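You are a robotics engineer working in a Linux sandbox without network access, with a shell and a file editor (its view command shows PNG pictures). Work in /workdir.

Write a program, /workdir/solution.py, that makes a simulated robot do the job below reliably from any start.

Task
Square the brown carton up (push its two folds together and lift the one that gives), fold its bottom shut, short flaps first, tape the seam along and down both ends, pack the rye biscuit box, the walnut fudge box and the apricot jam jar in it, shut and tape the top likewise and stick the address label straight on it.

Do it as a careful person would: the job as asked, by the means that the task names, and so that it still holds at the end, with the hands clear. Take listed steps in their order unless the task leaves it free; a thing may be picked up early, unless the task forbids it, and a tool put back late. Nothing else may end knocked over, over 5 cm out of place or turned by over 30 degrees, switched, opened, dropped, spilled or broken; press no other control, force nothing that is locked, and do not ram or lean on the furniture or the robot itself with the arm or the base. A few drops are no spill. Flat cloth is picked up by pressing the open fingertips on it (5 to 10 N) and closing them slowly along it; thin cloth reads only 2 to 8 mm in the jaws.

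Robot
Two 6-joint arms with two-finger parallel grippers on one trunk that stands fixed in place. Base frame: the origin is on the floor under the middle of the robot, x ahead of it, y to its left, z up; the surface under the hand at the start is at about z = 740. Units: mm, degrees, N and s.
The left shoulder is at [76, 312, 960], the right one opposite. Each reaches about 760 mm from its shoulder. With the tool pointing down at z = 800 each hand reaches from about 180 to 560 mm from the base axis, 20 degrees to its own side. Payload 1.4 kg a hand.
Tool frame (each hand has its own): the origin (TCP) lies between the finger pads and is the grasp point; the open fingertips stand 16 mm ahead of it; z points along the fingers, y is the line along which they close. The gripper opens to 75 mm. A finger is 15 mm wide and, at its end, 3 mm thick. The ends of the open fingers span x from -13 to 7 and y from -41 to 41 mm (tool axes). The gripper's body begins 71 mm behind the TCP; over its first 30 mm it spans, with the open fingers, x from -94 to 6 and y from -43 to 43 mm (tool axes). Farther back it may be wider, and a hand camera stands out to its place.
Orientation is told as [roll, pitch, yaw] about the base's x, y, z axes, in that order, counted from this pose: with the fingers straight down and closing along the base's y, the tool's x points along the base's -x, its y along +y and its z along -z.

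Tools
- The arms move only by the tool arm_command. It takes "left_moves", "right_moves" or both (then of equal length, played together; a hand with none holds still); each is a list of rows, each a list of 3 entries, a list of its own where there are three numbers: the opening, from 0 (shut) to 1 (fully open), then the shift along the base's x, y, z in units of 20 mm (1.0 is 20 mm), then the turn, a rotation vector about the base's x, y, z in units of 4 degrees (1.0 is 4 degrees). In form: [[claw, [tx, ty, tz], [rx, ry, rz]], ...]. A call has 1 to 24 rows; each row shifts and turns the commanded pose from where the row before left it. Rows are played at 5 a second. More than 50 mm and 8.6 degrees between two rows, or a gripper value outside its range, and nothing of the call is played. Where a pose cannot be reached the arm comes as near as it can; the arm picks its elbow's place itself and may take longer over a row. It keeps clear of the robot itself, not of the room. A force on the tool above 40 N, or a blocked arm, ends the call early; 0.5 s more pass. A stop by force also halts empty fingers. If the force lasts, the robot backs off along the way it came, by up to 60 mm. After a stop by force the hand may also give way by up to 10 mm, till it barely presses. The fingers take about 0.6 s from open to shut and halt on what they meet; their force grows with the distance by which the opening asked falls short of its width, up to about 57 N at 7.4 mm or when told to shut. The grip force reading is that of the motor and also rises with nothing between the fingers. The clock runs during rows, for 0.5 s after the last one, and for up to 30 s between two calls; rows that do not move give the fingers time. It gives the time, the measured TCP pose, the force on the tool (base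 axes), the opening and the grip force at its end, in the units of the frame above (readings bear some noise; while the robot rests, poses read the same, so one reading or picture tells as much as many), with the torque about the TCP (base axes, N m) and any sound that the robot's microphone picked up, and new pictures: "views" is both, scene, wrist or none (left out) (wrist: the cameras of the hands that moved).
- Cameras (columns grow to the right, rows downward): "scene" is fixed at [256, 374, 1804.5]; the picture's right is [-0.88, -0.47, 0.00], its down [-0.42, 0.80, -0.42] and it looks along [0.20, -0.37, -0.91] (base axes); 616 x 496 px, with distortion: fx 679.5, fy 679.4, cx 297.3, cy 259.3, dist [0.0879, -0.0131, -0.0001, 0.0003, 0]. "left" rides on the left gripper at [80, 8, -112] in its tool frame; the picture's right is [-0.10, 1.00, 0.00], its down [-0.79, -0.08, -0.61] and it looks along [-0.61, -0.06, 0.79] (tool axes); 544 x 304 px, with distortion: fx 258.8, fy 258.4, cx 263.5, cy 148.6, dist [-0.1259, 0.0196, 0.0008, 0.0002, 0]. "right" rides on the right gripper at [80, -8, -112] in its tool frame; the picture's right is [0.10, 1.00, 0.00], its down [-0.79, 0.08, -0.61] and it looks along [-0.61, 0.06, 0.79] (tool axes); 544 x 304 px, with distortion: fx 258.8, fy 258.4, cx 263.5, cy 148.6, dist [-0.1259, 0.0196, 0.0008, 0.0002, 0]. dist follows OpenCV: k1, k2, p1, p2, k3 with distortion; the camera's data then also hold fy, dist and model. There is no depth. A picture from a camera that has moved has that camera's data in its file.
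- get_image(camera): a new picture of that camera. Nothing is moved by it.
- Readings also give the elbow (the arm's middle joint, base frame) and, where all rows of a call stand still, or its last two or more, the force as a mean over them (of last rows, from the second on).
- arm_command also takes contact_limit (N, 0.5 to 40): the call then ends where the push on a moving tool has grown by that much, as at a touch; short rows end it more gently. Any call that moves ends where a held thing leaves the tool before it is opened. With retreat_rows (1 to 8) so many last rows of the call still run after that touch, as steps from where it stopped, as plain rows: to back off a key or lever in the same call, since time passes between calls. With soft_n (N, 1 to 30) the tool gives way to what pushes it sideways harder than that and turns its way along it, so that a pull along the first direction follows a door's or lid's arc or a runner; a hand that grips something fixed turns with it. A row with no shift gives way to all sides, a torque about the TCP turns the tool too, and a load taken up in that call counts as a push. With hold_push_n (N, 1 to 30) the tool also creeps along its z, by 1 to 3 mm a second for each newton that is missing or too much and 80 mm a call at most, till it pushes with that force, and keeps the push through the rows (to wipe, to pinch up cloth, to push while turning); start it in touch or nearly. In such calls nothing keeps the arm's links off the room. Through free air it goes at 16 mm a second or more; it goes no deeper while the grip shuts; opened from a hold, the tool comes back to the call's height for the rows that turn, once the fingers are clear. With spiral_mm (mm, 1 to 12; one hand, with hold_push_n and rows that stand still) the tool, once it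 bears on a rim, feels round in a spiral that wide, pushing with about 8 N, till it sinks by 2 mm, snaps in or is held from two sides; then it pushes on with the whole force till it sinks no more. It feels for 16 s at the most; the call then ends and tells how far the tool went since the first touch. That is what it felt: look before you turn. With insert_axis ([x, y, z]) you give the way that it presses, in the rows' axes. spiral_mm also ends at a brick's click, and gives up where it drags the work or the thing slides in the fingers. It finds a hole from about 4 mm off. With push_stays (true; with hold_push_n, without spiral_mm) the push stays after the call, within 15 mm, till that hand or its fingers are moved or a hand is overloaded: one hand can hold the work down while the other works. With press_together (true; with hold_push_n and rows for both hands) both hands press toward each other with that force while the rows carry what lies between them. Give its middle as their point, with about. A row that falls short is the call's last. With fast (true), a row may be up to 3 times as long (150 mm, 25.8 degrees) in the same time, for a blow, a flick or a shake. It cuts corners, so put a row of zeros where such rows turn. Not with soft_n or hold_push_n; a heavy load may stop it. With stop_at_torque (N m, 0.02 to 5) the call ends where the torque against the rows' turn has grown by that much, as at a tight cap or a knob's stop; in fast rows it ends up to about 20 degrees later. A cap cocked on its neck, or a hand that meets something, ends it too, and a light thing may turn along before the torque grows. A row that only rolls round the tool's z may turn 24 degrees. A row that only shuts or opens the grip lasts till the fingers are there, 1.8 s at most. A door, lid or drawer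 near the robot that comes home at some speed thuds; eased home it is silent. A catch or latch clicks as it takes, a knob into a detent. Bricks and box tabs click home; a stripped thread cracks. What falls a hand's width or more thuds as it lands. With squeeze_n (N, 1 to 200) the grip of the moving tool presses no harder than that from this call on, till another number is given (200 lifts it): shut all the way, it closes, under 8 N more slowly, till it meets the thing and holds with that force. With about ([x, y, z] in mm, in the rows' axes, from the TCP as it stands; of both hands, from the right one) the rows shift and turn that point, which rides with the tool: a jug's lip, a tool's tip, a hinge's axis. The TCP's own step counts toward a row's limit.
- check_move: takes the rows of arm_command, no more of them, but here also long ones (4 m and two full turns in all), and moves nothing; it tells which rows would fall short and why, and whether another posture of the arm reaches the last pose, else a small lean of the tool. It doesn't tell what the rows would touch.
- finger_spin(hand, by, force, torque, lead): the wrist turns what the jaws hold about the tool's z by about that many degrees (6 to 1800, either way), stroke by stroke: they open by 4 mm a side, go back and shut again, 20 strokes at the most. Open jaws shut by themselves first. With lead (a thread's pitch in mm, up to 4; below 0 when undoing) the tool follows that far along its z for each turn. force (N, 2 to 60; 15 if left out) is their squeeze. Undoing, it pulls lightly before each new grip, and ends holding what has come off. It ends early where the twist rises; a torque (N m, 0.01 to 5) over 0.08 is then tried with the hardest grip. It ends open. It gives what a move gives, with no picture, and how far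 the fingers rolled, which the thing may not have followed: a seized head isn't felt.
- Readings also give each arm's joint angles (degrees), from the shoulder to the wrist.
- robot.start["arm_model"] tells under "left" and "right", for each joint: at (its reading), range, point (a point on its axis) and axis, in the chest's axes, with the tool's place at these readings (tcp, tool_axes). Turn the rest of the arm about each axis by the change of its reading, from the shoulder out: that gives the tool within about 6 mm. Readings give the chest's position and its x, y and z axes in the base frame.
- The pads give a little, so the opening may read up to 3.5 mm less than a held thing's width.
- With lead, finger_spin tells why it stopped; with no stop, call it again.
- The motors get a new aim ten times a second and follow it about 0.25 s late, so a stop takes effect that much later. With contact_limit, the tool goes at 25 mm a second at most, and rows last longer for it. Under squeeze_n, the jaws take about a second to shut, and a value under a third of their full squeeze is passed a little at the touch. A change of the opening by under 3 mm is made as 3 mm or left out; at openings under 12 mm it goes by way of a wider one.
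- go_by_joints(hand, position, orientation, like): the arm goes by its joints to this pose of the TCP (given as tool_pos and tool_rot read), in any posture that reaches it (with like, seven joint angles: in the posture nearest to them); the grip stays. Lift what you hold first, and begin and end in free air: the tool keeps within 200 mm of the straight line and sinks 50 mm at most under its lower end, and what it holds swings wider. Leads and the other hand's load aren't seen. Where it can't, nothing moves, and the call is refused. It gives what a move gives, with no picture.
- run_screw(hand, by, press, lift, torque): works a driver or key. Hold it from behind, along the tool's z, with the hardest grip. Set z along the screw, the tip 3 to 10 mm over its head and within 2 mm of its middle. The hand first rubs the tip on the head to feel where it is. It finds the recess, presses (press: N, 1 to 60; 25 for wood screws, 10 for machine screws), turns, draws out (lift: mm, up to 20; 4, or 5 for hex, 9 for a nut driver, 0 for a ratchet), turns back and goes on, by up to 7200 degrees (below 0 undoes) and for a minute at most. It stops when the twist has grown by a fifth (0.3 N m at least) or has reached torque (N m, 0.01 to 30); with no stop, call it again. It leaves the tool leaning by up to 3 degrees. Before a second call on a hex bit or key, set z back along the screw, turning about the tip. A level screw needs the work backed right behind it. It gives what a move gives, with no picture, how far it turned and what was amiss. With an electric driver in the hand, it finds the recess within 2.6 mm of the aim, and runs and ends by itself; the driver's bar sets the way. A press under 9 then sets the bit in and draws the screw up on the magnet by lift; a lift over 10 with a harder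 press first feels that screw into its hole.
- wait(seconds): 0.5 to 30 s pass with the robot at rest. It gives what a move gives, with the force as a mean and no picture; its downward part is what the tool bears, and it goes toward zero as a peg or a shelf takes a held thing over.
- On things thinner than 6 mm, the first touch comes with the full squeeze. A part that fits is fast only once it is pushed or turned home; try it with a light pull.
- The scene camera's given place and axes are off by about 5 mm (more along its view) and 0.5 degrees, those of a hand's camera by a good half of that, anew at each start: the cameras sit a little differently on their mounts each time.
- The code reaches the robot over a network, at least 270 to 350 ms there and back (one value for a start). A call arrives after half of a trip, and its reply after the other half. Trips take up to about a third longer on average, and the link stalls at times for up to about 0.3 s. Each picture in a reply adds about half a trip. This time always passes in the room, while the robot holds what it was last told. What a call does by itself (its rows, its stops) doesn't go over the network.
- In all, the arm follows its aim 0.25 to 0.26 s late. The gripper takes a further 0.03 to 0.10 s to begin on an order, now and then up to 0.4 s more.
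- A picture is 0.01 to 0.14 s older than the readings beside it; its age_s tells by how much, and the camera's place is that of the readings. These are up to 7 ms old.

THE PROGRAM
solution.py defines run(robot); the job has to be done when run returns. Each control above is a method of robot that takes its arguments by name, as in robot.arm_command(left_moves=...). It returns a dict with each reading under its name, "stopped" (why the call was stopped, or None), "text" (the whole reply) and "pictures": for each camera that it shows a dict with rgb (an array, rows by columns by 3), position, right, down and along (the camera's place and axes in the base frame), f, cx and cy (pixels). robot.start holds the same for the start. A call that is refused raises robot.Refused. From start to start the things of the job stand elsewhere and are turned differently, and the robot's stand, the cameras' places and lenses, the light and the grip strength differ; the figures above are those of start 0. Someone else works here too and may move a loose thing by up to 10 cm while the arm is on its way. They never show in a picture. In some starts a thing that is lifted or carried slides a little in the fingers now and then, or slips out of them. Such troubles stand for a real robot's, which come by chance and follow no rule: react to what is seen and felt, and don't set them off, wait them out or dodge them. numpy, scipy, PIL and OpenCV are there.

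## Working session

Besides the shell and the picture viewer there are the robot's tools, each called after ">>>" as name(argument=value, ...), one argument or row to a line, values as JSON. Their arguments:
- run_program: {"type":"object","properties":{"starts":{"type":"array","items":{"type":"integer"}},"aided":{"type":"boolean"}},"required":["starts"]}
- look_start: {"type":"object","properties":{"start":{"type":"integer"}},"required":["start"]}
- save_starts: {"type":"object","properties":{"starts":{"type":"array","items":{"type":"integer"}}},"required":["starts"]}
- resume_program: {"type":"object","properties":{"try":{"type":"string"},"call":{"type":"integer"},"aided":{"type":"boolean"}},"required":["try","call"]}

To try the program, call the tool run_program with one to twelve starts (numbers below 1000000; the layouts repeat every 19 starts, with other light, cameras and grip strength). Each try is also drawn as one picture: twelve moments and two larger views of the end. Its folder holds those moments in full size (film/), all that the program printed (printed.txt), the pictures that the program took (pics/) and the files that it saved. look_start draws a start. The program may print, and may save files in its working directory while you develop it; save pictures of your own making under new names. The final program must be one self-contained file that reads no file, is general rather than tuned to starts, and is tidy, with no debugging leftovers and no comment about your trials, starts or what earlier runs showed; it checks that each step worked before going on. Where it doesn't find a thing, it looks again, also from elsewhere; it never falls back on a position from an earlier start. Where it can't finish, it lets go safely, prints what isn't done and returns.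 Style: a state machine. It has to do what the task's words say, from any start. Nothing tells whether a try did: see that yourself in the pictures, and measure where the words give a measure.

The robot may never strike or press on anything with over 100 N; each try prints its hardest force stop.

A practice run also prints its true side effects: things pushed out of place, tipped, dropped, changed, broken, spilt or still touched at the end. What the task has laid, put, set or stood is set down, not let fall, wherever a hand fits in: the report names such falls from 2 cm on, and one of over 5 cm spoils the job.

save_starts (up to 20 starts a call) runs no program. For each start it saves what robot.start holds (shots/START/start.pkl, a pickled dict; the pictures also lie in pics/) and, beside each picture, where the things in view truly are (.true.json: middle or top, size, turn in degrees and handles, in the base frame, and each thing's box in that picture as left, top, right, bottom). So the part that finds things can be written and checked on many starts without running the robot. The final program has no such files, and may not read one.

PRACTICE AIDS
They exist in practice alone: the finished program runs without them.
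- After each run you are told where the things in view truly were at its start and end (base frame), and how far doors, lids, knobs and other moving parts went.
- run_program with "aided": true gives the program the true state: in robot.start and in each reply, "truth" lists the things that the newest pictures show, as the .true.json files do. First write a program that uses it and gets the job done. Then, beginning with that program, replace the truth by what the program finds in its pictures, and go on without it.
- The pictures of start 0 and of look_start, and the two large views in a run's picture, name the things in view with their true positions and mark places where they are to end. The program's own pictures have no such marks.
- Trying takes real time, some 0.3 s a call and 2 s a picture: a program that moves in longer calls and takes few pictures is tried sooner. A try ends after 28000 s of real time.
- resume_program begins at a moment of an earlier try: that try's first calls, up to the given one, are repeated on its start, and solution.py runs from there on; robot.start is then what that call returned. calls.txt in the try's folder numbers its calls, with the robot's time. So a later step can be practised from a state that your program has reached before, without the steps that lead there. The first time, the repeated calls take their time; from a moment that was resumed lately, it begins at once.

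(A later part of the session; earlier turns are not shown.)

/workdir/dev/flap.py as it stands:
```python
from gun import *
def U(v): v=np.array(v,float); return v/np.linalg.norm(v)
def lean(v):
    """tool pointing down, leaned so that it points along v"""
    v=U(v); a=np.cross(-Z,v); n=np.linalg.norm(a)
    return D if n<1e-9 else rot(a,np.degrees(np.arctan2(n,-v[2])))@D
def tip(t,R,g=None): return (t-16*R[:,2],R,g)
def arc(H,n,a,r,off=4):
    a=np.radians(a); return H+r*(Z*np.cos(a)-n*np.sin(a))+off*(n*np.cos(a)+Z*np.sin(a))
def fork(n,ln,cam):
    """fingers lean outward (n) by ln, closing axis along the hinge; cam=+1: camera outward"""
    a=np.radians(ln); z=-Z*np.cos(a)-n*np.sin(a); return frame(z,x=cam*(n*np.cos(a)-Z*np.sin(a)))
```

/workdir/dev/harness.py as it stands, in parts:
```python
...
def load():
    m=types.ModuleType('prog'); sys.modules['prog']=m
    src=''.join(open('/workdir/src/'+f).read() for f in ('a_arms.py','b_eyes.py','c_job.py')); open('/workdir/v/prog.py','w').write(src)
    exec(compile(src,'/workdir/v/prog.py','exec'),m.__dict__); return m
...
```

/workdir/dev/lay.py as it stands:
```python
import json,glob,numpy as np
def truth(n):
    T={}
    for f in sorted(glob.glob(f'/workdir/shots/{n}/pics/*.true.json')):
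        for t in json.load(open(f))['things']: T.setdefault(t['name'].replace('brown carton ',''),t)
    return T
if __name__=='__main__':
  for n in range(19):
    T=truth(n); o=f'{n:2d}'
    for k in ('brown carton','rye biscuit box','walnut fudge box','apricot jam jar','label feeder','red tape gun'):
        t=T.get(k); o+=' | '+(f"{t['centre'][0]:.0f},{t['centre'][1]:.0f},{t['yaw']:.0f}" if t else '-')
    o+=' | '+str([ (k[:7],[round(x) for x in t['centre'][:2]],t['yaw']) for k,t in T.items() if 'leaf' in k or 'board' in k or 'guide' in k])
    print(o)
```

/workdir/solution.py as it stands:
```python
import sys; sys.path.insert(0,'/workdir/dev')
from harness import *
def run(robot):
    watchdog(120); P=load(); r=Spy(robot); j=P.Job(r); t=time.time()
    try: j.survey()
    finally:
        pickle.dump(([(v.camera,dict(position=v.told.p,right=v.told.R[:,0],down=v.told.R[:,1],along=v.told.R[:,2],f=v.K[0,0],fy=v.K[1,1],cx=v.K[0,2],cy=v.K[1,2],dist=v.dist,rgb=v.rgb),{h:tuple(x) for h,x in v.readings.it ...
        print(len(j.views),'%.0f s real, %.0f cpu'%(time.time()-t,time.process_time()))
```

```bash
cd /workdir; python3 dev/lay.py; cat shots/7/pics/*scene.true.json | python3 -c "
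import json,sys
d=json.load(sys.stdin)
for t in d['things']: print(t)"
```

```text
 0 | 464,-26,-94 | 474,175,-97 | 352,171,-72 | 603,167,-63 | 621,-355,-83 | 463,-523,8 | []
 1 | - | 361,370,61 | 221,379,-113 | 464,309,-80 | 419,-216,-92 | 320,-387,-2 | [('parcel ', [653, 90], -90.0)]
 2 | 382,147,-86 | 450,390,-90 | 356,426,100 | 545,380,-90 | 565,-170,-90 | 436,-305,0 | []
 3 | 370,34,-107 | 405,309,-98 | 267,320,-115 | 531,243,-63 | 495,-244,-79 | 379,-414,8 | []
 4 | 410,197,-85 | 388,397,87 | 269,373,120 | 472,416,-69 | 471,-148,-90 | - | [('parcel ', [691, 33], -95.0)]
 5 | 350,81,-110 | 416,293,-73 | 315,315,-76 | 513,317,-59 | 469,-258,-82 | - | [('parcel ', [660, 48], -91.0)]
 6 | 398,174,-99 | 452,360,74 | 319,391,123 | 542,354,-88 | 547,-137,-96 | 428,-324,13 | []
 7 | 359,25,-90 | 400,240,-90 | 305,212,-80 | 495,230,-90 | 515,-320,-90 | 386,-455,0 | []
 8 | 323,127,-85 | 366,346,100 | 228,386,-2 | 466,367,-105 | 459,-219,-90 | - | [('parcel ', [639, 38], -90.0)]
 9 | 470,184,-83 | 464,438,-89 | 321,403,153 | 556,411,-73 | 556,-129,-99 | 462,-321,9 | []
10 | 456,53,-81 | 533,267,78 | 399,279,48 | 632,267,-95 | 616,-241,-77 | 459,-447,2 | []
11 | - | 400,340,-90 | 268,397,-117 | 495,330,-90 | 515,-220,-90 | 386,-355,0 | [('parcel ', [705, 30], -90.0)]
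12 | 476,146,-64 | 523,358,-103 | 379,365,-123 | 616,320,-95 | 577,-191,-116 | - | []
13 | - | 400,317,-94 | 278,333,22 | 496,276,-70 | 521,-252,-92 | 375,-438,-9 | [('parcel ', [684, 47], -90.0)]
14 | 344,83,-83 | 333,250,-179 | 223,294,-80 | 456,313,-113 | 431,-244,-87 | - | [('parcel ', [669, -6], -94.0)]
15 | - | 504,308,-102 | 378,300,173 | 596,356,-113 | - | - | []
16 | 361,63,-112 | 380,315,-87 | 277,370,43 | 477,349,-60 | 478,-192,-97 | - | []
17 | - | 431,424,-55 | 281,378,2 | 532,348,-98 | 512,-160,-89 | 418,-348,-13 | []
18 | 353,165,-87 | 407,386,-98 | 280,408,-69 | 518,412,-79 | 478,-141,-92 | - | [('parcel ', [673, 76], -95.0)]
{'name': 'brown carton', 'centre': [359.0, 25.0, 742.0], 'size': [200.0, 106.0, 4.0], 'yaw': -90.0, 'tilt': 0, 'foot_top_z': [740.0, 743.0]}
{'name': 'rye biscuit box', 'centre': [400.0, 240.0, 760.0], 'size': [115.0, 55.0, 40.0], 'yaw': -90.0, 'tilt': 0, 'foot_top_z': [740.0, 780.0], 'box': [128, 260, 204, 307]}
{'name': 'brown carton inside', 'top': [312.0, 25.0, 818.0], 'size': [188.0, 138.0], 'yaw': -90.0}
{'name': 'walnut fudge box', 'centre': [305.0, 212.0, 758.0], 'size': [105.0, 52.0, 36.0], 'yaw': -80.0, 'tilt': 0, 'foot_top_z': [740.0, 776.0], 'box': [155, 306, 229, 363]}
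{'name': 'apricot jam jar', 'centre': [495.0, 230.0, 765.0], 'size': [54.0, 54.0, 50.0], 'yaw': -90.0, 'tilt': 0, 'foot_top_z': [740.0, 790.0]}
{'name': 'address label', 'centre': [485.0, -320.0, 815.0], 'size': [70.0, 105.0, 0.0], 'yaw': -90.0, 'tilt': 0, 'foot_top_z': [814.0, 816.0], 'box': [458, 181, 469, 187]}
{'name': 'brown carton back wall', 'centre': [359.0, -125.0, 751.0], 'moves': 'turns', 'axis': [-1.0, 0.0, 0.0], 'pivot': [360.0, -225.0, 749.0], 'now': 178.0, 'shut_open': [90.0, 0.0], 'box': [313, 226, 432, 302]}
{'name': 'brown carton back bottom flap', 'centre': [268.0, -125.0, 751.0], 'handles': [[238.0, -157.0, 751.0]], 'moves': 'turns', 'axis': [0.0, -1.0, 0.0], 'pivot': [306.0, -125.0, 751.0], 'now': 0.0, 'shut_open': [90.0, 0.0], 'box': [332, 277, 455, 344]}
{'name': 'brown carton back top flap', 'centre': [451.0, -125.0, 751.0], 'handles': [[481.0, -125.0, 751.0]], 'moves': 'turns', 'axis': [0.0, 1.0, 0.0], 'pivot': [413.0, -125.0, 751.0], 'now': 0.0, 'shut_open': [90.0, 0.0], 'box': [305, 197, 387, 244]}
{'name': 'brown carton front bottom flap', 'centre': [268.0, 25.0, 742.0], 'handles': [[238.0, 57.0, 742.0]], 'moves': 'turns', 'axis': [0.0, 1.0, 0.0], 'pivot': [306.0, 25.0, 742.0], 'now': 0.0, 'shut_open': [90.0, 0.0], 'box': [255, 302, 368, 366]}
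{'name': 'brown carton left wall', 'centre': [359.0, 50.0, 748.0], 'moves': 'turns', 'axis': [-1.0, 0.0, 0.0], 'pivot': [359.0, -25.0, 749.0], 'now': 2.0, 'shut_open': [90.0, 0.0], 'box': [232, 246, 328, 321]}
{'name': 'brown carton left bottom flap', 'centre': [272.0, 50.0, 748.0], 'handles': [[242.0, 26.0, 749.0]], 'moves': 'turns', 'axis': [0.0, -1.0, 0.03], 'pivot': [310.0, 50.0, 748.0], 'now': 0.0, 'shut_open': [90.0, 0.0], 'box': [245, 299, 339, 364]}
{'name': 'brown carton left top flap', 'centre': [447.0, 50.0, 748.0], 'handles': [[477.0, 50.0, 748.0]], 'moves': 'turns', 'axis': [0.0, 1.0, -0.03], 'pivot': [409.0, 50.0, 748.0], 'now': 0.0, 'shut_open': [90.0, 0.0], 'box': [224, 208, 313, 267]}
{'name': 'brown carton front top flap', 'centre': [451.0, 25.0, 742.0], 'handles': [[481.0, 25.0, 742.0]], 'moves': 'turns', 'axis': [0.0, -1.0, 0.0], 'pivot': [413.0, 25.0, 742.0], 'now': 0.0, 'shut_open': [90.0, 0.0], 'box': [224, 208, 315, 246]}
{'name': 'label feeder', 'centre': [515.0, -320.0, 777.0], 'size': [120.0, 118.0, 75.0], 'yaw': -90.0, 'tilt': 0, 'foot_top_z': [740.0, 815.0], 'box': [436, 174, 459, 188]}
{'name': 'red tape gun', 'centre': [386.0, -455.0, 769.0], 'size': [307.0, 125.0, 58.0], 'yaw': 0.0, 'tilt': 0, 'foot_top_z': [740.0, 798.0], 'handles': [[292.0, -472.0, 769.0]], 'box': [536, 110, 599, 278]}
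```

```bash
cd /workdir; for r in 056 059 061 062 063 068 069; do echo "#### $r"; cat runs/${r}_start7/solution.py | grep -v '^import\|^from'; done
```

```text
#### 056
def run(robot):
    b=Bot(robot); b.verb=200
    C,a,d,T=where(b); C[2]=922
    RH=frame(dirn(T+180,42),y=d); Hd=lambda z,s=75:tip(C+a*s+Z*z,RH,1)
    b.by('right',Z*10-d*12,v=8); b.by('right',-a*40,v=10); b.by('right',-Z*18,v=6); b.go(left=(b.pos('left')+Z*10+a*10,None,0),v=8); b.go(left=(Hd(14,80)[0]+d*22,RH,0),v=10); b.go(left=Hd(14,80),v=6); b.go(left=Hd(-6),v=5); b.show(); where(b)
    b.by('right',Z*60-d*40); b.swing(right=(V(300,-472,880),D,.7)); C,a,d,T=where(b); C[2]=922
    b.mv('right',V(300,-472,768),v=12); b.jaw('right',0)
    c=V(424,-447,0); b.by('right',V(0,0,20),v=10)
    b.path(right=[(c+rot(Z,x)@(V(300,-472,788)-c),rot(Z,x)@D) for x in range(0,56,5)]); b.by('right',V(0,0,-20),v=6); b.jaw('right',.7); b.by('right',V(0,0,90)); b.img(); g=b.T['red tape gun']
    Rg=rot(Z,g['yaw']); o=V(*g['centre'])+Rg@V(141.5,-50.5,0)
    R=Rg@rot(Z,-180)@D; p=o+Rg@V(-175,33.5,-5)
    b.path(right=[(p+V(0,0,90),Rg@rot(Z,x)@D) for x in (-60,-120,-180)],w=8)
    b.mv('right',p,v=12); b.jaw('right',0); b.by('right',V(0,0,170),v=15)
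    W=tool(a,C-a*150+Z*30,0); b.swing(right=W); b.img('left'); b.show(); print(where(b),b.T['red tape gun'],b.last['right_tool_rot'],to_rpy(W[1]))
#### 059
def run(robot):
    b=Bot(robot); b.verb=200; b.grip['right']=0; b.grip['left']=1
    C,a,d,T=where(b); C[2]=922; g=Gun(b,C,a); b.S.update(C=C,a=a)
    g.learn(-135,-50,0); print(g.e,rv(g.dR))
    g.run([(-116,-50,0,0,0),(-116,-50,0,7,0),(-116,-25,0,6,2),(-116,0,0,5,2),(-112,25,0,2,1),(-95,28,0,2,0),(-85,15,0,2,-6),(-50,14,0,2,-8),(-15,14,0,2,-8)])
    b.img('left')
#### 061
def run(robot):
    b=Bot(robot); b.verb=200
    C,a=b.S['C'],b.S['a']; g=Gun(b,C,a); d=g.d
    b.by('left',Z*90+a*10,v=10); b.by('left',a*30+Z*10+d*20); b.sync('left')
    R=frame(U(-Z-d*.7-a*.36),x=a); t=lambda z:tip(C+a*20+d*55+Z*z,R,0)
    b.path(left=[(b.pos('left')+d*50,R,0),t(40)]); e=t(40)[0]-b.pos('left'); print(e)
    b.go(left=(t(8)[0]+e,R),v=8); b.show()
    p,Rr=strained('left',t(3)[0],R,[(-14*Z,C+a*20+d*55)]); b.go(left=(p+e,Rr,0),v=5,w=2); b.show(); g.st('hold2'); b.img('left')
    g.run([(20,14,15,1,-7),(55,14,35,1,-7),(85,14,55,1,-6),(104,14,65,0,-3),(120,6,70,0,0),(118,-12,70,-3,0),(116,-30,70,-5,0),(116,-52,70,-5,0)])
    b.img('left')
    g.run([(116,-52,55,-4,0),(117,-52,45,-3,0),(118,-52,35,-3,0),(120,-52,25,-3,0)])
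#### 062
def run(robot):
    b=Bot(robot); b.verb=200
    C,a=b.S['C'],b.S['a']; g=Gun(b,C,a); d=g.d
    g.run([(135,-5,70),(135,-30,70),(116,-35,70,-4,0),(116,-65,70,-5,0)])
    b.img('left')
    g.run([(116,-62,58,-4,0),(117,-60,48,-3,0),(118,-58,38,-3,0),(120,-56,28,-3,0),(124,-56,18,-3,0)])
    g.run([(170,-50,30)])
#### 063
def run(robot):
    b=Bot(robot); b.verb=200
    C,a=b.S['C'],b.S['a']; g=Gun(b,C,a); d=g.d
    b.go(right=g.pose(170,60,20)); b.by('left',Z*60+d*40); b.go(right=g.pose(60,90,0,o=-60))
    g0=V(386,-455,769); o=g0+V(141.5,-50.5,0); c=V(424,-447,0); Rg=rot(Z,55); o=c+Rg@(o-c)
    R=Rg@rot(Z,-180)@D; p=o+Rg@V(-175,33.5,-5)
    b.swing(right=(p+Z*170,R,0)); b.mv('right',p+Z*20,v=15); b.show(); b.mv('right',p+Z*2,v=6); b.show(); b.jaw('right',.7); b.by('right',Z*120); b.img(); print(b.T['red tape gun'])
    b.swing(right=lookat('right',C-a*200-d*120+Z*40,C-a*100-Z*30),left=lookat('left',C+a*190+d*100+Z*90,C+a*100-Z*30)); b.img('left'); b.img('right'); where(b)
#### 068
def run(robot):
    b=Bot(robot); b.verb=200
    C,a,d,T=where(b); C[2]=0; b.sync('right'); F=18
    def rep(tag):
        b.img(); c=V(*b.T['brown carton']['centre']); M=np.c_[np.cross(Z,d),d,Z]
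        if 'inside' in b.fresh: u=(V(*b.T['inside']['top'])-c)@M; u='%.0f'%np.degrees(np.arctan2(u[0],-u[2]))+I(u)
        else: u=''
        print(b.n,tag,I(b.F('left')@M),I(b.F('right')@M),'span %.0f'%((b.pos('left')-b.pos('right'))@d),I((c-C)@M),u)
    C1=V(420,10,0); a1=az(150); d1=rot(Z,-90)@a1
    for G0,zh,G1,k in ((C+a*45+Z*860,945,C1-a1*29+Z*886,-1),(C1+a1*8+Z*843,900,C1+Z*836,-1)):
        up=lambda G,z:V(G[0],G[1],z)
        b.swing(**pivot(G0+Z*100,d,40,0)); b.go(**pivot(G0,d,25,0),v=15); e={h:b.cmd[h][0]-b.pos(h) for h in HANDS}
        E=lambda *x:{h:(w[0]+e[h],*w[1:]) for h,w in pivot(*x).items()}
        b.go(**E(G0,d,0,0),v=6); b.go(**E(G0,d,0,F),v=5,w=2); rep('grip')
        b.go(**E(up(G0,zh),d,0,F,.45),v=6); rep('up'); C,a,d=C1,a1,d1
        b.go(**E(up(G1+a*30,zh),d,0,F,.45),v=10); rep('moved')
        b.go(**E(G1,d,0,F),v=6); rep('down')
        b.go(**E(G1,d,0,0),v=8); b.go(**E(G1,d,25,0),v=8); rep('off')
    b.go(**E(up(G1,980),d,40,0)); b.img(); b.angles()
#### 069
def run(robot):
    b=Bot(robot); b.verb=200
    b.go(left=(b.cmd['left'][0]+V(0,100,40),None),right=(b.cmd['right'][0]+V(0,-100,40),None))
    b.swing(left=(V(330,480,960),D,1),right=(V(330,-330,1000),D,1))
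    b.img(); b.angles()
    for k,t in b.T.items(): print(k,{a:c for a,c in t.items() if a not in('name','box')})
    b.img('left')
```

```bash
cd /workdir; for r in 072 073 076 078 080 081 082 083 084; do echo "#### $r"; cat runs/${r}_start7/solution.py | grep -v '^import\|^from'; done
```

```text
#### 072
def inside(b):
    t=b.T['inside']; return V(*t['top'][:2],848),az(t['yaw'])
def run(robot):
    b=Bot(robot); b.verb=300; h='left'; b.strict=False
    def rep(tag,nm):
        b.img(); C,a=inside(b); M=np.c_[a,rot(Z,-90)@a,Z]; t=b.T[nm]; C0=C*[1,1,0]
        print(b.n,tag,'tcp',I((b.pos(h)-C0)@M),'e',I((b.pos(h)-b.cmd[h][0])@M),'F',I(b.F(h)@M),'g %.0f'%b.gap(h),'thing',I((V(*t['centre'])-C0)@M),t['yaw'],t['tilt'],nm in b.fresh,'box',I(C),b.T['inside']['yaw'])
    for nm,L,o,tl in (('rye biscuit box',115,27,12),('walnut fudge box',105,-37,-12),('apricot jam jar',20,0,0)):
        for k in range(3):
            b.img(); C,a=inside(b); t=b.T[nm]; y=t['yaw']+180 if tl else -10; P=80 if tl else 52
            p,R=pickpose(t['centre'],y,P,L/2-15,768 if tl else 772)
            b.swing(left=(p+Z*90,R,1)); e=b.cmd[h][0]-b.pos(h); b.mv(h,p+e+Z*40,v=15); e=b.cmd[h][0]-b.pos(h); b.mv(h,p+e,v=10)
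            b.jaw(h,0,squeeze_n=30); b.by(h,Z*100,v=15)
            if b.gap(h)>40 and not b.last['stopped']: break
            print('lost',b.last['text'][-400:]); b.jaw(h,1); b.swing(left=(V(330,400,960),D,1))
        b.mv(h,V(*p[:2],975),frame(dirn(y,min(P,74)),y=az(y+90)))
        W=((-5,985,72,0),(-5,950,78,0),(-8,900,80,.3),(-12,860,80,.6),(-16,820,80,1),(-16,784,80,1)) if tl else [(s,z,P,0) for s,z in ((-30,975),(-35,910),(-45,870),(-58,835),(-62,810),(-62,782))]
        W=[inpose(C,a,s,o*k,z,pit,tl*k) for s,z,pit,k in W]
        b.swing(left=W[0]); e=(b.cmd[h][0]-b.pos(h)); W=[(p+e,R) for p,R in W]
        if tl: b.path(left=W,v=12)
        else:
            for w in W: b.go(left=w,v=10); rep('',nm)
        b.mv(h,g=(b.gap(h)+10)/75,hold=3); rep('open',nm)
        b.path(left=W[::-1],v=15)
        b.swing(left=(V(330,400,960),D,1)); rep('out',nm); b.angles()
    b.wait(.5)
#### 073
def inside(b):
    t=b.T['inside']; return V(*t['top'][:2],848),az(t['yaw'])
def run(robot):
    b=Bot(robot); b.verb=300; h='left'; print(b.T['rye biscuit box']['centre'],b.T['walnut fudge box']['centre'])
    def rep(tag,nm):
        b.img(); C,a=inside(b); M=np.c_[a,rot(Z,-90)@a,Z]; t=b.T[nm]; C0=C*[1,1,0]
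        print(b.n,tag,'tcp',I((b.pos(h)-C0)@M),'e',I((b.pos(h)-b.cmd[h][0])@M),'F',I(b.F(h)@M),'g %.0f'%b.gap(h),'thing',I((V(*t['centre'])-C0)@M),t['yaw'],t['tilt'],nm in b.fresh,'box',I(C),b.T['inside']['yaw'])
    for nm,L,o,tl in (('apricot jam jar',20,-6,0),):
        for k in range(3):
            b.img(); C,a=inside(b); t=b.T[nm]; y=t['yaw']+180 if tl else -10; P=80 if tl else 54
            p,R=pickpose(t['centre'],y,P,L/2-15,768 if tl else 772)
            b.swing(left=(p+Z*90,R,1)); e=b.cmd[h][0]-b.pos(h); b.mv(h,p+e+Z*40,v=15); e=b.cmd[h][0]-b.pos(h); b.mv(h,p+e,v=10)
            b.jaw(h,0,squeeze_n=30); b.by(h,Z*100,v=15)
            if b.gap(h)>40 and not b.last['stopped']: break
            print('lost',b.last['text'][-400:]); b.jaw(h,1); b.swing(left=(V(330,400,960),D,1))
        b.mv(h,V(*p[:2],975),frame(dirn(y,min(P,74)),y=az(y+90)))
        W=((-5,985,72,0),(-5,950,78,0),(-8,900,80,.3),(-12,860,80,.6),(-16,820,80,1),(-16,784,80,1)) if tl else ((-40,975,60,1),(-42,930,60,1),(-62,905,60,1),(-64,860,59,1),(-64,820,55,1),(-64,781,53,1))
        W=[inpose(C,a,s,o*k,z,pit,tl*k) for s,z,pit,k in W]
        b.swing(left=W[0]); e=(b.cmd[h][0]-b.pos(h)); W=[(p+e,R) for p,R in W]
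        if tl: b.path(left=W,v=12)
        else:
            for w in W: b.go(left=w,v=10); rep('',nm)
        b.mv(h,g=(b.gap(h)+10)/75,hold=3); rep('open',nm)
        b.path(left=W[::-1],v=15)
        b.swing(left=(V(330,400,960),D,1)); rep('out',nm); b.angles()
    b.wait(.5)
#### 076
def run(robot):
    b=Bot(robot); b.verb=200
    def see():
        b.img(); t=b.T['brown carton']; a=az(t['yaw']); return Box(V(*t['centre'][:2],848)+76*az(t['yaw']-90),t['yaw'])
    def rep(tag):
        n=see(); print(b.n,tag,*[I((b.pos(h)-k.C)@k.M)+'F'+I(b.F(h)@k.M) for h in HANDS],'box',I((n.C-k.C)@k.M),n.T-k.T,end=''); b.angles()
    k=see(); b.swing(**spread(k,1,-10,120)); b.go(**spread(k,1,-10,78),v=12); b.go(**spread(k,1,0,75),v=10); b.go(**spread(k,1,20,72,3.5),v=10); b.go(**spread(k,1,40,64,4),v=10); rep('spread')
    b.go(**spread(k,1,-5,75),v=15); b.go(**spread(k,1,-5,125)); rep('spread')
    k=see(); L=pN(k,0,35); R=pF(k,0,25)
    b.swing(left=(L[0]+Z*70,L[1],0),right=(R[0]+Z*90,R[1],1)); b.go(left=L,right=R,v=15); rep('pre')
    b.go(left=pN(k,0,0),right=pF(k,0,0),v=6)
    for W in (((12,12),(25,25),(35,32)),((50,40),(65,48),(80,55),(97,62)),((97,75),(97,90))):
        b.path(left=[pN(k,A,0) for A,_ in W],right=[pF(k,B,0) for _,B in W],v=8); rep(str(W[-1]))
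    b.go(left=pN(k,95,0,r=42),right=pFork(k,-6,10,(0,0,-5)),v=6); rep('fork')
    L=pN(k,90,25,r=20,ff=0); b.go(left=L,right=pFork(k,-8,0,(0,0,-12)),v=8); rep('fork2')
    L2=pL(k,-10,30); b.path(left=[(k.at(140,20,60),L[1]),(k.at(150,110,80),L2[1]),L2],v=20); rep('preL')
    b.go(left=pL(k,0,0),v=6)
    for W in ((12,25),(40,55),(70,90)):
        b.path(left=[pL(k,A,0) for A in W],right=[pFork(k,-8,0,(0,3*np.cos(np.radians(W[-1])),-12))],v=8); rep('L%d'%W[-1])
    b.go(left=pL(k,90,0,F=(0,0,-13)),v=6); rep('anchor')
    R=pR(k,-10,30); b.path(right=[pFork(k,40),(k.at(-10,-60,115),RF(k,0,55)),(k.at(0,-135,100),R[1],0),R],v=20); rep('preR')
    b.go(right=pR(k,0,0),v=6)
    for W in ((12,25),(40,55),(70,90)):
        b.path(right=[pR(k,A,0) for A in W],left=[pL(k,90,0,F=(0,-3*np.cos(np.radians(W[-1])),-13))],v=8); rep('R%d'%W[-1])
    b.go(right=pR(k,90,0,F=(0,0,-6)),v=6)
    b.path(left=[pL(k,60,0,ff=0),pL(k,35,12,ff=0),pHold(k,75,o=15,s=90),pHold(k,45,o=5)],v=15); rep('prehold')
    b.path(left=[pHold(k,20,8),pHold(k,2,16)],v=8); rep('hold')
    b.by('right',Z*70-k.d*40); b.swing(right=(V(330,-400,960),D,1)); rep('held'); b.img('left'); b.wait(.5)
#### 078
def run(robot):
    b=Bot(robot); b.verb=200
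    def see():
        b.img(); t=b.T['brown carton']; a=az(t['yaw']); return Box(V(*t['centre'][:2],848)+76*az(t['yaw']-90),t['yaw'])
    def rep(tag):
        n=see(); print(b.n,tag,*[I((b.pos(h)-k.C)@k.M)+'F'+I(b.F(h)@k.M) for h in HANDS],'box',I((n.C-k.C)@k.M),n.T-k.T,*[f"{c}{b.T[x+' top flap']['now']:.0f}" for c,x in zip('NFLR',('right','left','back','front')) if x+' top flap' in b.fresh])
        if np.linalg.norm(n.C-k.C)>28: raise SystemExit
    k=see(); L=pN(k,0,30); R=pF(k,0,22); S=Follow(b)
    b.swing(left=(L[0]+Z*80,pN(k,60)[1],0),right=(R[0]+Z*90,R[1],1)); S.path(left=[L],right=[R],v=15); rep('pre')
    S.path(left=[pN(k,0,0)],right=[pF(k,0,0)],v=6)
    for W in (((7,7),(14,14)),((22,22),(30,30)),((40,35),(50,40)),((65,48),(80,55),(97,62)),((97,75),(97,90))):
        S.path(left=[pN(k,A,0) for A,_ in W],right=[pF(k,B,0) for _,B in W],v=8); rep(str(W[-1]))
    S.path(left=[pN(k,95,0,r=40)],right=[pFork(k,-6,10,(0,0,-6))],v=6); rep('fork')
    L=pN(k,90,25,r=15,ff=0); b.go(left=L,right=pFork(k,-8,0,(0,0,-14)),v=8); rep('fork2')
    L2=pL(k,-13,25); b.path(left=[(k.at(150,20,60),L[1]),(k.at(160,120,80),L2[1]),L2],v=20); rep('preL'); S=Follow(b)
    S.path(left=[pL(k,-13,0)],v=6)
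    for W in ((0,12),(25,40),(55,70),(90,)):
        b.go(right=pFork(k,-8,0,(0,3*np.cos(np.radians(W[-1])),-14))); S.path(left=[pL(k,A,0) for A in W],v=8); rep('L%d'%W[-1])
    b.go(left=pL(k,90,0,F=(0,0,-13)),v=6); rep('anchor'); k=see()
    R=pR(k,-12,25); b.path(right=[pFork(k,40),(k.at(-10,-60,115),RF(k,0,55)),(k.at(0,-150,110),pR(k,60)[1],0),R],v=20); rep('preR')
    S.path(right=[pR(k,-12,0)],v=6)
    for W in ((0,12),(25,40),(55,70),(90,)):
        b.go(left=pL(k,90,0,F=(0,-3*np.cos(np.radians(W[-1])),-13))); S.path(right=[pR(k,A,0) for A in W],v=8); rep('R%d'%W[-1])
    b.go(right=pR(k,90,0,F=(0,0,-6)),v=6)
    b.path(left=[pL(k,60,0,ff=0),pL(k,35,12,ff=0),pHold(k,75,o=15,s=90),pHold(k,45,o=5)],v=15); rep('prehold')
    b.path(left=[pHold(k,20,8),pHold(k,2,18)],v=8); rep('hold')
    b.by('right',Z*90-k.d*40); b.swing(right=(V(330,-400,960),D,1)); rep('held'); b.img('left'); b.wait(.5)
#### 080
def run(robot):
    b=Bot(robot); b.verb=200; E=Dev(b); k=E.k; rep=E.rep; pit=30; S=Follow(b)
    P=lambda A,**kw:pPinch(k,A,pit,**kw)
    sR=lambda A:np.interp(A,[20,45,70,90],[48,35,12,0])
    b.path(left=[(k.at(150,40,70),None,.6),P(-8,back=55,g=.6)],v=20)
    S.path(left=[P(-8,g=.6,dz=0)],v=10); b.jaw('left',0); print(b.gap('left'))
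    for W in ((0,10,20),(30,40,46)):
        S.path(left=[P(A) for A in W],v=8,w=4)
    rep('L46')
    R=pR(k,-12,25,s=48); b.path(right=[pFork(k,40),(k.at(0,-70,115),RF(k,0,55)),(k.at(25,-150,110),pR(k,60)[1],0),R],v=20); rep('preR')
    b.path(left=[P(A) for A in (55,62,70)],v=8,w=4); rep('L70')
    b.path(left=[P(A) for A in (55,40)],v=8,w=4); b.jaw('left',.3); b.go(left=P(40,back=40,g=.3),v=20); rep('released')
    k=E.k=E.see(); S=Follow(b)
    L=pL(k,35,25,ff=0)
    b.path(left=[(k.at(130,60,90),L[1],0),(L[0]+k.a*30+Z*15,L[1],0)],v=20); S.path(left=[L],right=[pR(k,-10,15,s=48,ff=0)],v=12); rep('preL')
    S.path(left=[pL(k,38,0,ff=0)],right=[pR(k,-8,0,s=48,ff=0)],v=6); rep('touch')
    for W in ((50,60),(75,90)):
        S.path(left=[pL(k,A,0,ff=.7) for A in W],right=[pR(k,0,0,s=48,ff=0,F=(0,2,0))],v=8); rep('L%d'%W[-1])
    b.go(left=pL(k,90,0,ff=0,F=(0,0,-20)),v=6); rep('anchor')
    for W in ((0,12),(25,40),(55,70),(88,)):
        b.go(left=pL(k,90,0,ff=0,F=(0,-3*np.cos(np.radians(W[-1])),-20))); S.path(right=[pR(k,A,0,s=sR(A),ff=np.interp(A,[50,90],[1,.5])) for A in W],v=8); rep('R%d'%W[-1])
    b.go(right=pR(k,90,0,s=0,F=(0,0,-6)),v=6); rep('press')
    b.path(left=[pL(k,80,0,ff=0),pHold(k,14,o=8,g=.4),pHold(k,12)],v=8); rep('prehold')
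    b.path(left=[pHold(k,2,18)],v=6); rep('hold')
    b.by('right',Z*90-k.d*40); b.swing(right=(V(330,-400,960),D,1)); rep('held'); b.img('left'); b.wait(.5)
#### 081
def run(robot):
    b=Bot(robot); b.verb=200; E=Dev(b); k=E.k; rep=E.rep
    g=b.T['red tape gun']; Rg=rot(Z,g['yaw']); o=V(*g['centre'])+Rg@V(141.5,-50.5,0)
    R=Rg@rot(Z,-180)@D; p=o+Rg@V(-175,33.5,-5)
    b.swing(right=(p+Z*90,R,.7)); b.mv('right',p,v=12); b.jaw('right',0,squeeze_n=200); b.by('right',V(0,0,170),v=15)
    b.swing(right=tool(k.a,k.at(-150,0,30),0)); b.S.update(C=k.C,a=k.a,ge=np.zeros(3),gR=np.eye(3)); g=Gun(b,k.C,k.a); a=k.a; d=k.d; C=k.C
    g.learn(-140,-45,0); print(g.e@k.M,rv(g.dR)@k.M)
    g.run([(-116,-50,0,0,0),(-116,-50,0,7,0),(-116,-25,0,6,2),(-116,0,0,5,2),(-112,25,0,2,1),(-95,28,0,2,0),(-85,15,0,2,-6),(-50,14,0,2,-8),(-15,14,0,2,-8)])
    b.img('left')
    b.by('left',Z*90+a*10,v=10); b.by('left',a*30+Z*10+d*20); b.sync('left')
    R=frame(U(-Z-d*.7-a*.36),x=a); t=lambda z:tip(C+a*20+d*55+Z*z,R,0)
    b.path(left=[(b.pos('left')+d*50,R,0),t(40)]); e=t(40)[0]-b.pos('left'); print(e)
    b.go(left=(t(8)[0]+e,R),v=8); b.show()
    p,Rr=strained('left',t(3)[0],R,[(-14*Z,C+a*20+d*55)]); b.go(left=(p+e,Rr,0),v=5,w=2); b.show(); g.st('hold2')
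    g.run([(20,14,15,1,-7),(55,14,35,1,-7),(85,14,55,1,-6),(104,14,65,0,-3),(135,-5,70),(135,-30,70),(116,-35,70,-4,0),(116,-65,70,-5,0),(116,-62,58,-4,0),(117,-60,48,-3,0),(118,-58,38,-3,0),(120,-56,30,-3,0),(170,-50,30)])
    b.go(right=g.pose(170,60,20)); b.by('left',Z*60+d*40); b.go(right=g.pose(60,90,0,o=-60))
    Rg=rot(Z,54); R=Rg@rot(Z,-180)@D; p=o+Rg@V(-175,33.5,-5)
    b.swing(right=(p+Z*170,R,0)); b.mv('right',p+Z*20,v=15); b.mv('right',p+Z*2,v=6); b.show(); b.jaw('right',.7); b.by('right',Z*120)
    b.swing(right=lookat('right',C-a*200-d*120+Z*60,C-a*100-Z*30),left=lookat('left',C+a*190+d*100+Z*110,C+a*100-Z*30)); b.img('left'); b.img('right'); b.swing(left=(V(330,400,960),D,1),right=(V(330,-400,980),D,1)); b.img(); b.wait(.5)
#### 082
def run(robot):
    b=Bot(robot); b.verb=200; k=Box((430,0,848),147)
    b.go(left=(b.pos('left')+V(0,60,90),None),right=(b.pos('right')+Z*60,None))
    P=look('right',V(380,-490,1030),V(441,-491,769))[0]; b.swing(right=(*P,1),left=(V(330,400,980),D,1)); b.img('right')
    P=look('right',V(330,-320,980),V(470,-320,815))[0]; b.swing(right=(P[0]+Z*80,P[1],1)); b.go(right=P); b.img('right')
    P=look('right',k.at(-180,-110,150),k.at(-103,0,-30))[0]; b.by('right',Z*80); b.swing(right=(P[0]+Z*80,P[1],1)); b.go(right=P); b.img('right')
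    P=look('left',k.at(240,30,120),k.at(103,0,-30))[0]; b.by('right',Z*80); b.swing(right=(V(330,-400,980),D,1)); b.swing(left=(P[0]+Z*80,P[1],1)); b.go(left=P); b.img('left')
    b.by('left',Z*80); b.swing(left=(V(330,400,980),D,1))
    R=tool(k.a,k.at(116,0,-50),55)[1]; b.swing(right=(V(260,60,1060),R,0)); p=b.pos('right')
    for x,y in ((260,60),(220,100),(180,100),(140,100),(100,100),(60,100),(180,0),(140,0),(140,180),(100,180)):
        rows=[[0,((V(x,y,1060)-p)/20).tolist(),[0,0,0]]]+[[0,[0,0,-.5],[0,0,0]]]*23
        t=robot.check_move(right_moves=rows)['text']; print(x,y,t[:230].replace('\n',' '))
    b.img()
#### 083
def run(robot):
    b=Bot(robot); b.verb=200; k=Box((430,0,848),147)
    b.swing(left=(V(400,250,1000),rpy(0,-20,0)))
    P=look('right',V(380,-490,1030),V(441,-491,769))[0]; b.swing(right=(*P,1),left=(V(330,400,980),D,1)); b.img('right')
    P=look('right',V(330,-320,980),V(470,-320,815))[0]; b.swing(right=(P[0]+Z*80,P[1],1)); b.go(right=P); b.img('right')
    P=look('right',k.at(-180,-110,150),k.at(-103,0,-30))[0]; b.by('right',Z*80); b.swing(right=(P[0]+Z*80,P[1],1)); b.go(right=P); b.img('right')
    P=look('left',k.at(240,30,120),k.at(103,0,-30))[0]; b.by('right',Z*80); b.swing(right=(V(330,-400,980),D,1)); b.swing(left=(P[0]+Z*80,P[1],1)); b.go(left=P); b.img('left')
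    b.by('left',Z*80); b.swing(left=(V(330,400,980),D,1))
    R=tool(k.a,k.at(116,0,-50),55)[1]; b.swing(right=(V(260,60,1060),R,0)); p=b.pos('right')
    for x,y in ((260,60),(220,100),(180,100),(140,100),(100,100),(60,100),(180,0),(140,0),(140,180),(100,180)):
        rows=[[0,((V(x,y,1060)-p)/20).tolist(),[0,0,0]]]+[[0,[0,0,-.5],[0,0,0]]]*23
        t=robot.check_move(right_moves=rows)['text']; print(x,y,t[:230].replace('\n',' '))
    b.img()
#### 084
def run(robot):
    b=Bot(robot); b.verb=200; E=Dev(b); k=E.k
    b.swing(left=(V(330,350,1020),rpy(0,-20,0),1))
    g=b.T['red tape gun']; Rg=rot(Z,g['yaw']); o=V(*g['centre'])+Rg@V(141.5,-50.5,0)
    R=Rg@rot(Z,-180)@D; p=o+Rg@V(-175,33.5,-5)
    b.swing(right=(p+Z*90,R,.7)); b.mv('right',p,v=12); b.jaw('right',0,squeeze_n=200); b.by('right',V(0,0,170),v=15)
    b.swing(right=tool(k.a,k.at(-150,0,100),0))
    for T,al,P,views in VIEWS:
        b.swing(right=tool(az(T),P,al))
        for e,t in views:
            L,m=look('left',e,t,925); b.swing(left=(*L,1)); b.img('left'); print(roller(b)[0])
        b.swing(left=(V(330,350,1020),rpy(0,-20,0),1))
    b.img()
VIEWS=[(180,0,V(400,-20,1010),[(V(405,175,1020),V(410,-20,1060))]),(130,20,V(400,-20,1010),[(V(290,150,1000),V(400,-20,1060))])]
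if __name__=='__main__':
    for T,al,P,views in VIEWS:
        W=tool(az(T),P,al); print(Q('right',*W))
        for e,t in views: L,m=look('left',e,t,925); print(m,I(L[0]),Q('left',*L),apart(hand('left',*L,1),hand('right',*W)),apart(hand('left',*L,1),{'roller':np.array([P+Z*z+az(T-90)*o-az(T)*s for z in range(0,200,10) for o in (-25,0,25) for s in (0,30,60)])}))
```

```bash
cd /workdir; ls runs/081_start7 runs/081_start7/pics | head -60; cat dev/see.py | head -30; cat runs/081_start7/printed.txt | cut -c1-200
```

```text
runs/081_start7:
calls.txt
film
film.png
log.jsonl
pics
printed.txt
solution.py

runs/081_start7/pics:
504_scene.json
504_scene.png
511_scene.json
511_scene.png
513_scene.json
513_scene.png
515_scene.json
515_scene.png
517_scene.json
517_scene.png
519_scene.json
519_scene.png
521_scene.json
521_scene.png
523_scene.json
523_scene.png
525_scene.json
525_scene.png
527_scene.json
527_scene.png
529_scene.json
529_scene.png
531_scene.json
531_scene.png
532_left.json
532_left.png
538_scene.json
538_scene.png
540_scene.json
540_scene.png
542_scene.json
542_scene.png
544_scene.json
544_scene.png
546_scene.json
546_scene.png
548_scene.json
548_scene.png
550_scene.json
550_scene.png
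552_scene.json
552_scene.png
554_scene.json
554_scene.png
556_scene.json
556_scene.png
558_scene.json
558_scene.png
560_scene.json
560_scene.png
import numpy as np, cv2
from scipy.ndimage import gaussian_filter1d
from lib import *
from flap import U
TABLE=740.
def ramp(x,a,b): return np.clip((x-a)/(b-a),0,1)
def block(mid,size,R=np.eye(3),stuff='robot'): return (np.asarray(mid,float),np.asarray(R,float),np.asarray(size,float)/2,stuff)
def drum(mid,r,h,stuff,R=np.eye(3)):
    return [block(mid,(2*r*.983,2*r*.263,h),R@RZ30[i],stuff) for i in range(6)]
RZ30=[rot(Z,30*i) for i in range(6)]
def rod(a,b,w,stuff='robot'):
    n=b-a; return block((a+b)/2,(w,w,np.linalg.norm(n)+w/2),frame(n,y=np.cross(n,Z)+1e-6),stuff)
def moved(blocks,p,R): return [(p+R@m,R@A,h,s) for m,A,h,s in blocks]
def stack(blocks): return [np.array([b[i] for b in blocks]) for i in range(3)]
def cast(eye,dirs,blocks):
    """first block that each ray meets (-1: none), its distance and the face's normal"""
    mid,A,half=stack(blocks)
    o=np.einsum('bi,bij->bj',eye-mid,A); d=np.einsum('ni,bij->nbj',dirs,A); d=np.where(np.abs(d)<1e-9,1e-9,d)
    near=-o/d-half/np.abs(d); far=-o/d+half/np.abs(d); t=near.max(2)
    t=np.where((t<far.min(2))&(t>0),t,np.inf); b=t.argmin(1); i=np.arange(len(dirs)); face=near[i,b].argmax(1)
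    return np.where(np.isfinite(t[i,b]),b,-1),t[i,b],A[b,:,face]
class View:
    def __init__(s,pic,white=None):
        s.eye=np.array(pic['position'],float); s.R=np.c_[pic['right'],pic['down'],pic['along']].astype(float)
        s.K=np.array([[pic['f'],0,pic['cx']],[0,pic.get('fy',pic['f']),pic['cy']],[0,0,1.]]); s.dist=np.array(pic.get('dist',[0]*5),float)
        s.rgb=np.asarray(pic['rgb']); s.h,s.w=s.rgb.shape[:2]; s.hide=[]
        f=cv2.GaussianBlur(s.rgb.astype(np.float32),(0,0),.8)+6; L=np.log(f)
        F=np.stack([np.log(f.mean(2)),L[...,0]-L[...,2],L[...,0]+L[...,2]-2*L[...,1]],-1)
        s.white=s.table_colour(F) if white is None else white; s.F=(F-s.white).astype(np.float32); s.maps={}
    def table_colour(s,F):
state restored
8 learn (-130,-22,-55) al -2 (2,0,1) F (-1,0,-2) (4,1,22) box (-3,-152,0)
10 learn (-141,1,-47) al 1 (0,0,0) F (2,-3,-4) (3,1,21) box (-3,-152,0)
[-8.4 21.8 12.3] [-1.9 -1.7 -1.3]
12 (-116, -50, 0, 0, 0) (-119,-1,-54) al 0 (1,0,0) F (-3,2,-6) (3,2,20) box (-3,-152,0)
  [13] note ['heard: rip']
14 (-116, -50, 0, 7, 0) (-120,1,-54) al 1 (1,0,0) F (-4,-2,-4) (3,2,22) box (-3,-152,0)
  [15] note ['heard: snap, rip']
16 (-116, -25, 0, 6, 2) (-119,4,-26) al 1 (0,0,1) F (-5,1,-6) (4,2,21) box (-3,-152,0)
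  [17] note ['heard: rip']
18 (-116, 0, 0, 5, 2) (-116,6,4) al 0 (-1,0,1) F (-5,2,-2) (3,2,22) box (-3,-152,0)
20 (-112, 25, 0, 2, 1) (-98,1,22) al -2 (0,0,1) F (-1,1,-6) (3,2,21) box (-3,-152,0)
22 (-95, 28, 0, 2, 0) (-82,0,23) al -2 (0,0,1) F (-1,0,-4) (3,3,22) box (-3,-152,0)
  [23] note ['heard: rip']
24 (-85, 15, 0, 2, -6) (-74,0,14) al -2 (0,0,1) F (-1,-1,5) (3,2,21) box (-3,-152,0)
  [25] note ['heard: rip']
26 (-50, 14, 0, 2, -8) (-43,3,14) al -1 (1,0,1) F (-3,2,4) (3,3,21) box (-3,-152,0)
  [27] note ['heard: rip']
28 (-15, 14, 0, 2, -8) (-8,3,14) al -1 (0,0,1) F (-2,1,4) (3,4,21) box (-3,-152,0)
[-0.1 -0.1  0.3]
[33]  |l (454,77,871) e(-1,1,2) F(0,0,0) g0 |r (471,-8,1047) e(-8,-5,14) F(2,0,2) g22
[34]  |l (455,80,862) e(-6,-12,20) F(0,2,16) g0 |r (471,-8,1047) e(-8,-5,14) F(2,0,4) g22
35 hold2 (-6,1,13) al -2 (0,0,1) F (-1,2,4) (1,2,16) box (-2,-153,0)
  [36] note ['heard: rip']
37 (20, 14, 15, 1, -7) (15,4,13) al 16 (0,0,0) F (-2,1,4) (0,2,15) box (-2,-153,0)
  [38] note ['heard: rip, rip']
39 (55, 14, 35, 1, -7) (46,-3,13) al 36 (1,0,-2) F (-1,-2,2) (1,3,16) box (-2,-153,0)
  [40] note ['the left upper arm leant on something, up to 10 N', 'heard: rip']
41 (85, 14, 55, 1, -6) (59,-7,14) al 55 (-2,0,-6) F (-7,-6,3) (0,0,14) box (-2,-153,0)
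  [42] note ['the left upper arm leant on something, up to 10 N', 'heard: rip']
43 (104, 14, 65, 0, -3) (77,5,13) al 66 (-2,0,-1) F (-7,-5,0) (0,0,15) box (-2,-153,0)
  [44] note ['the left upper arm leant on something, up to 8 N', 'heard: rip']
45 (135, -5, 70) (111,12,5) al 74 (-1,0,2) F (-5,-1,-1) (0,2,15) box (-2,-153,0)
  [46] note ['the left upper arm leant on something, up to 16 N', 'heard: rip']
47 (135, -30, 70) (118,15,-27) al 72 (-1,0,3) F (-1,-1,-3) (-2,3,17) box (-4,-153,0)
49 (116, -35, 70, -4, 0) (113,23,-35) al 71 (-2,0,5) F (8,1,-6) (-1,2,15) box (-4,-153,0)
  [50] note ["right hand out of reach, approached as far as the arm can: row 4 (row 4: the arm would meet the robot's body; short by 5.0 mm and 0.0 degrees)", 'the right forearm leant on something, up
51 (116, -65, 70, -5, 0) (113,24,-54) al 71 (-2,0,5) F (5,-1,-1) (-1,3,16) box (-4,-153,0)
  [52] note ['the right forearm leant on something, up to 6 N']
53 (116, -62, 58, -4, 0) (103,32,-56) al 59 (-5,0,2) F (12,1,-7) (-2,1,14) box (-18,-152,0)
55 (117, -60, 48, -3, 0) (103,32,-53) al 49 (-5,0,1) F (9,2,-6) (-1,1,15) box (-18,-152,0)
  [56] note ['heard: snap']
57 (118, -58, 38, -3, 0) (104,29,-50) al 40 (-5,0,1) F (9,2,-6) (-2,1,14) box (-18,-152,0)
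59 (120, -56, 30, -3, 0) (106,30,-47) al 33 (-5,0,1) F (10,3,-5) (-2,0,15) box (-18,-152,0)
61 (170, -50, 30) (118,17,-36) al 37 (-4,0,-2) F (-3,-5,-4) (-2,1,15) box (-18,-152,0)
  [62] note ['right hand out of reach, approached as far as the arm can: row 5 (row 5: the arm would meet the other arm; short by 25.0 mm and 2.0 degrees)', 'the left upper arm leant on something, up 
[68]  |l (487,121,904) e(0,-1,2) F(-3,1,-1) g0 |r (424,-527,792) e(9,0,26) F(-1,-1,1) g22
  [71] note ['stopped in row 23 (right hand): the force on the tool passed its limit at 40 N (the readings are from after the stop); the commanded pose is now the measured one']
[71] STOP stopped in row 23 (right hand): the force on the tool passed its limit at 40 N (the readings are from after the stop); the commanded pose is now the m |l (457,89,859) e(0,0,0) F(-3,2,0) g0 |
```

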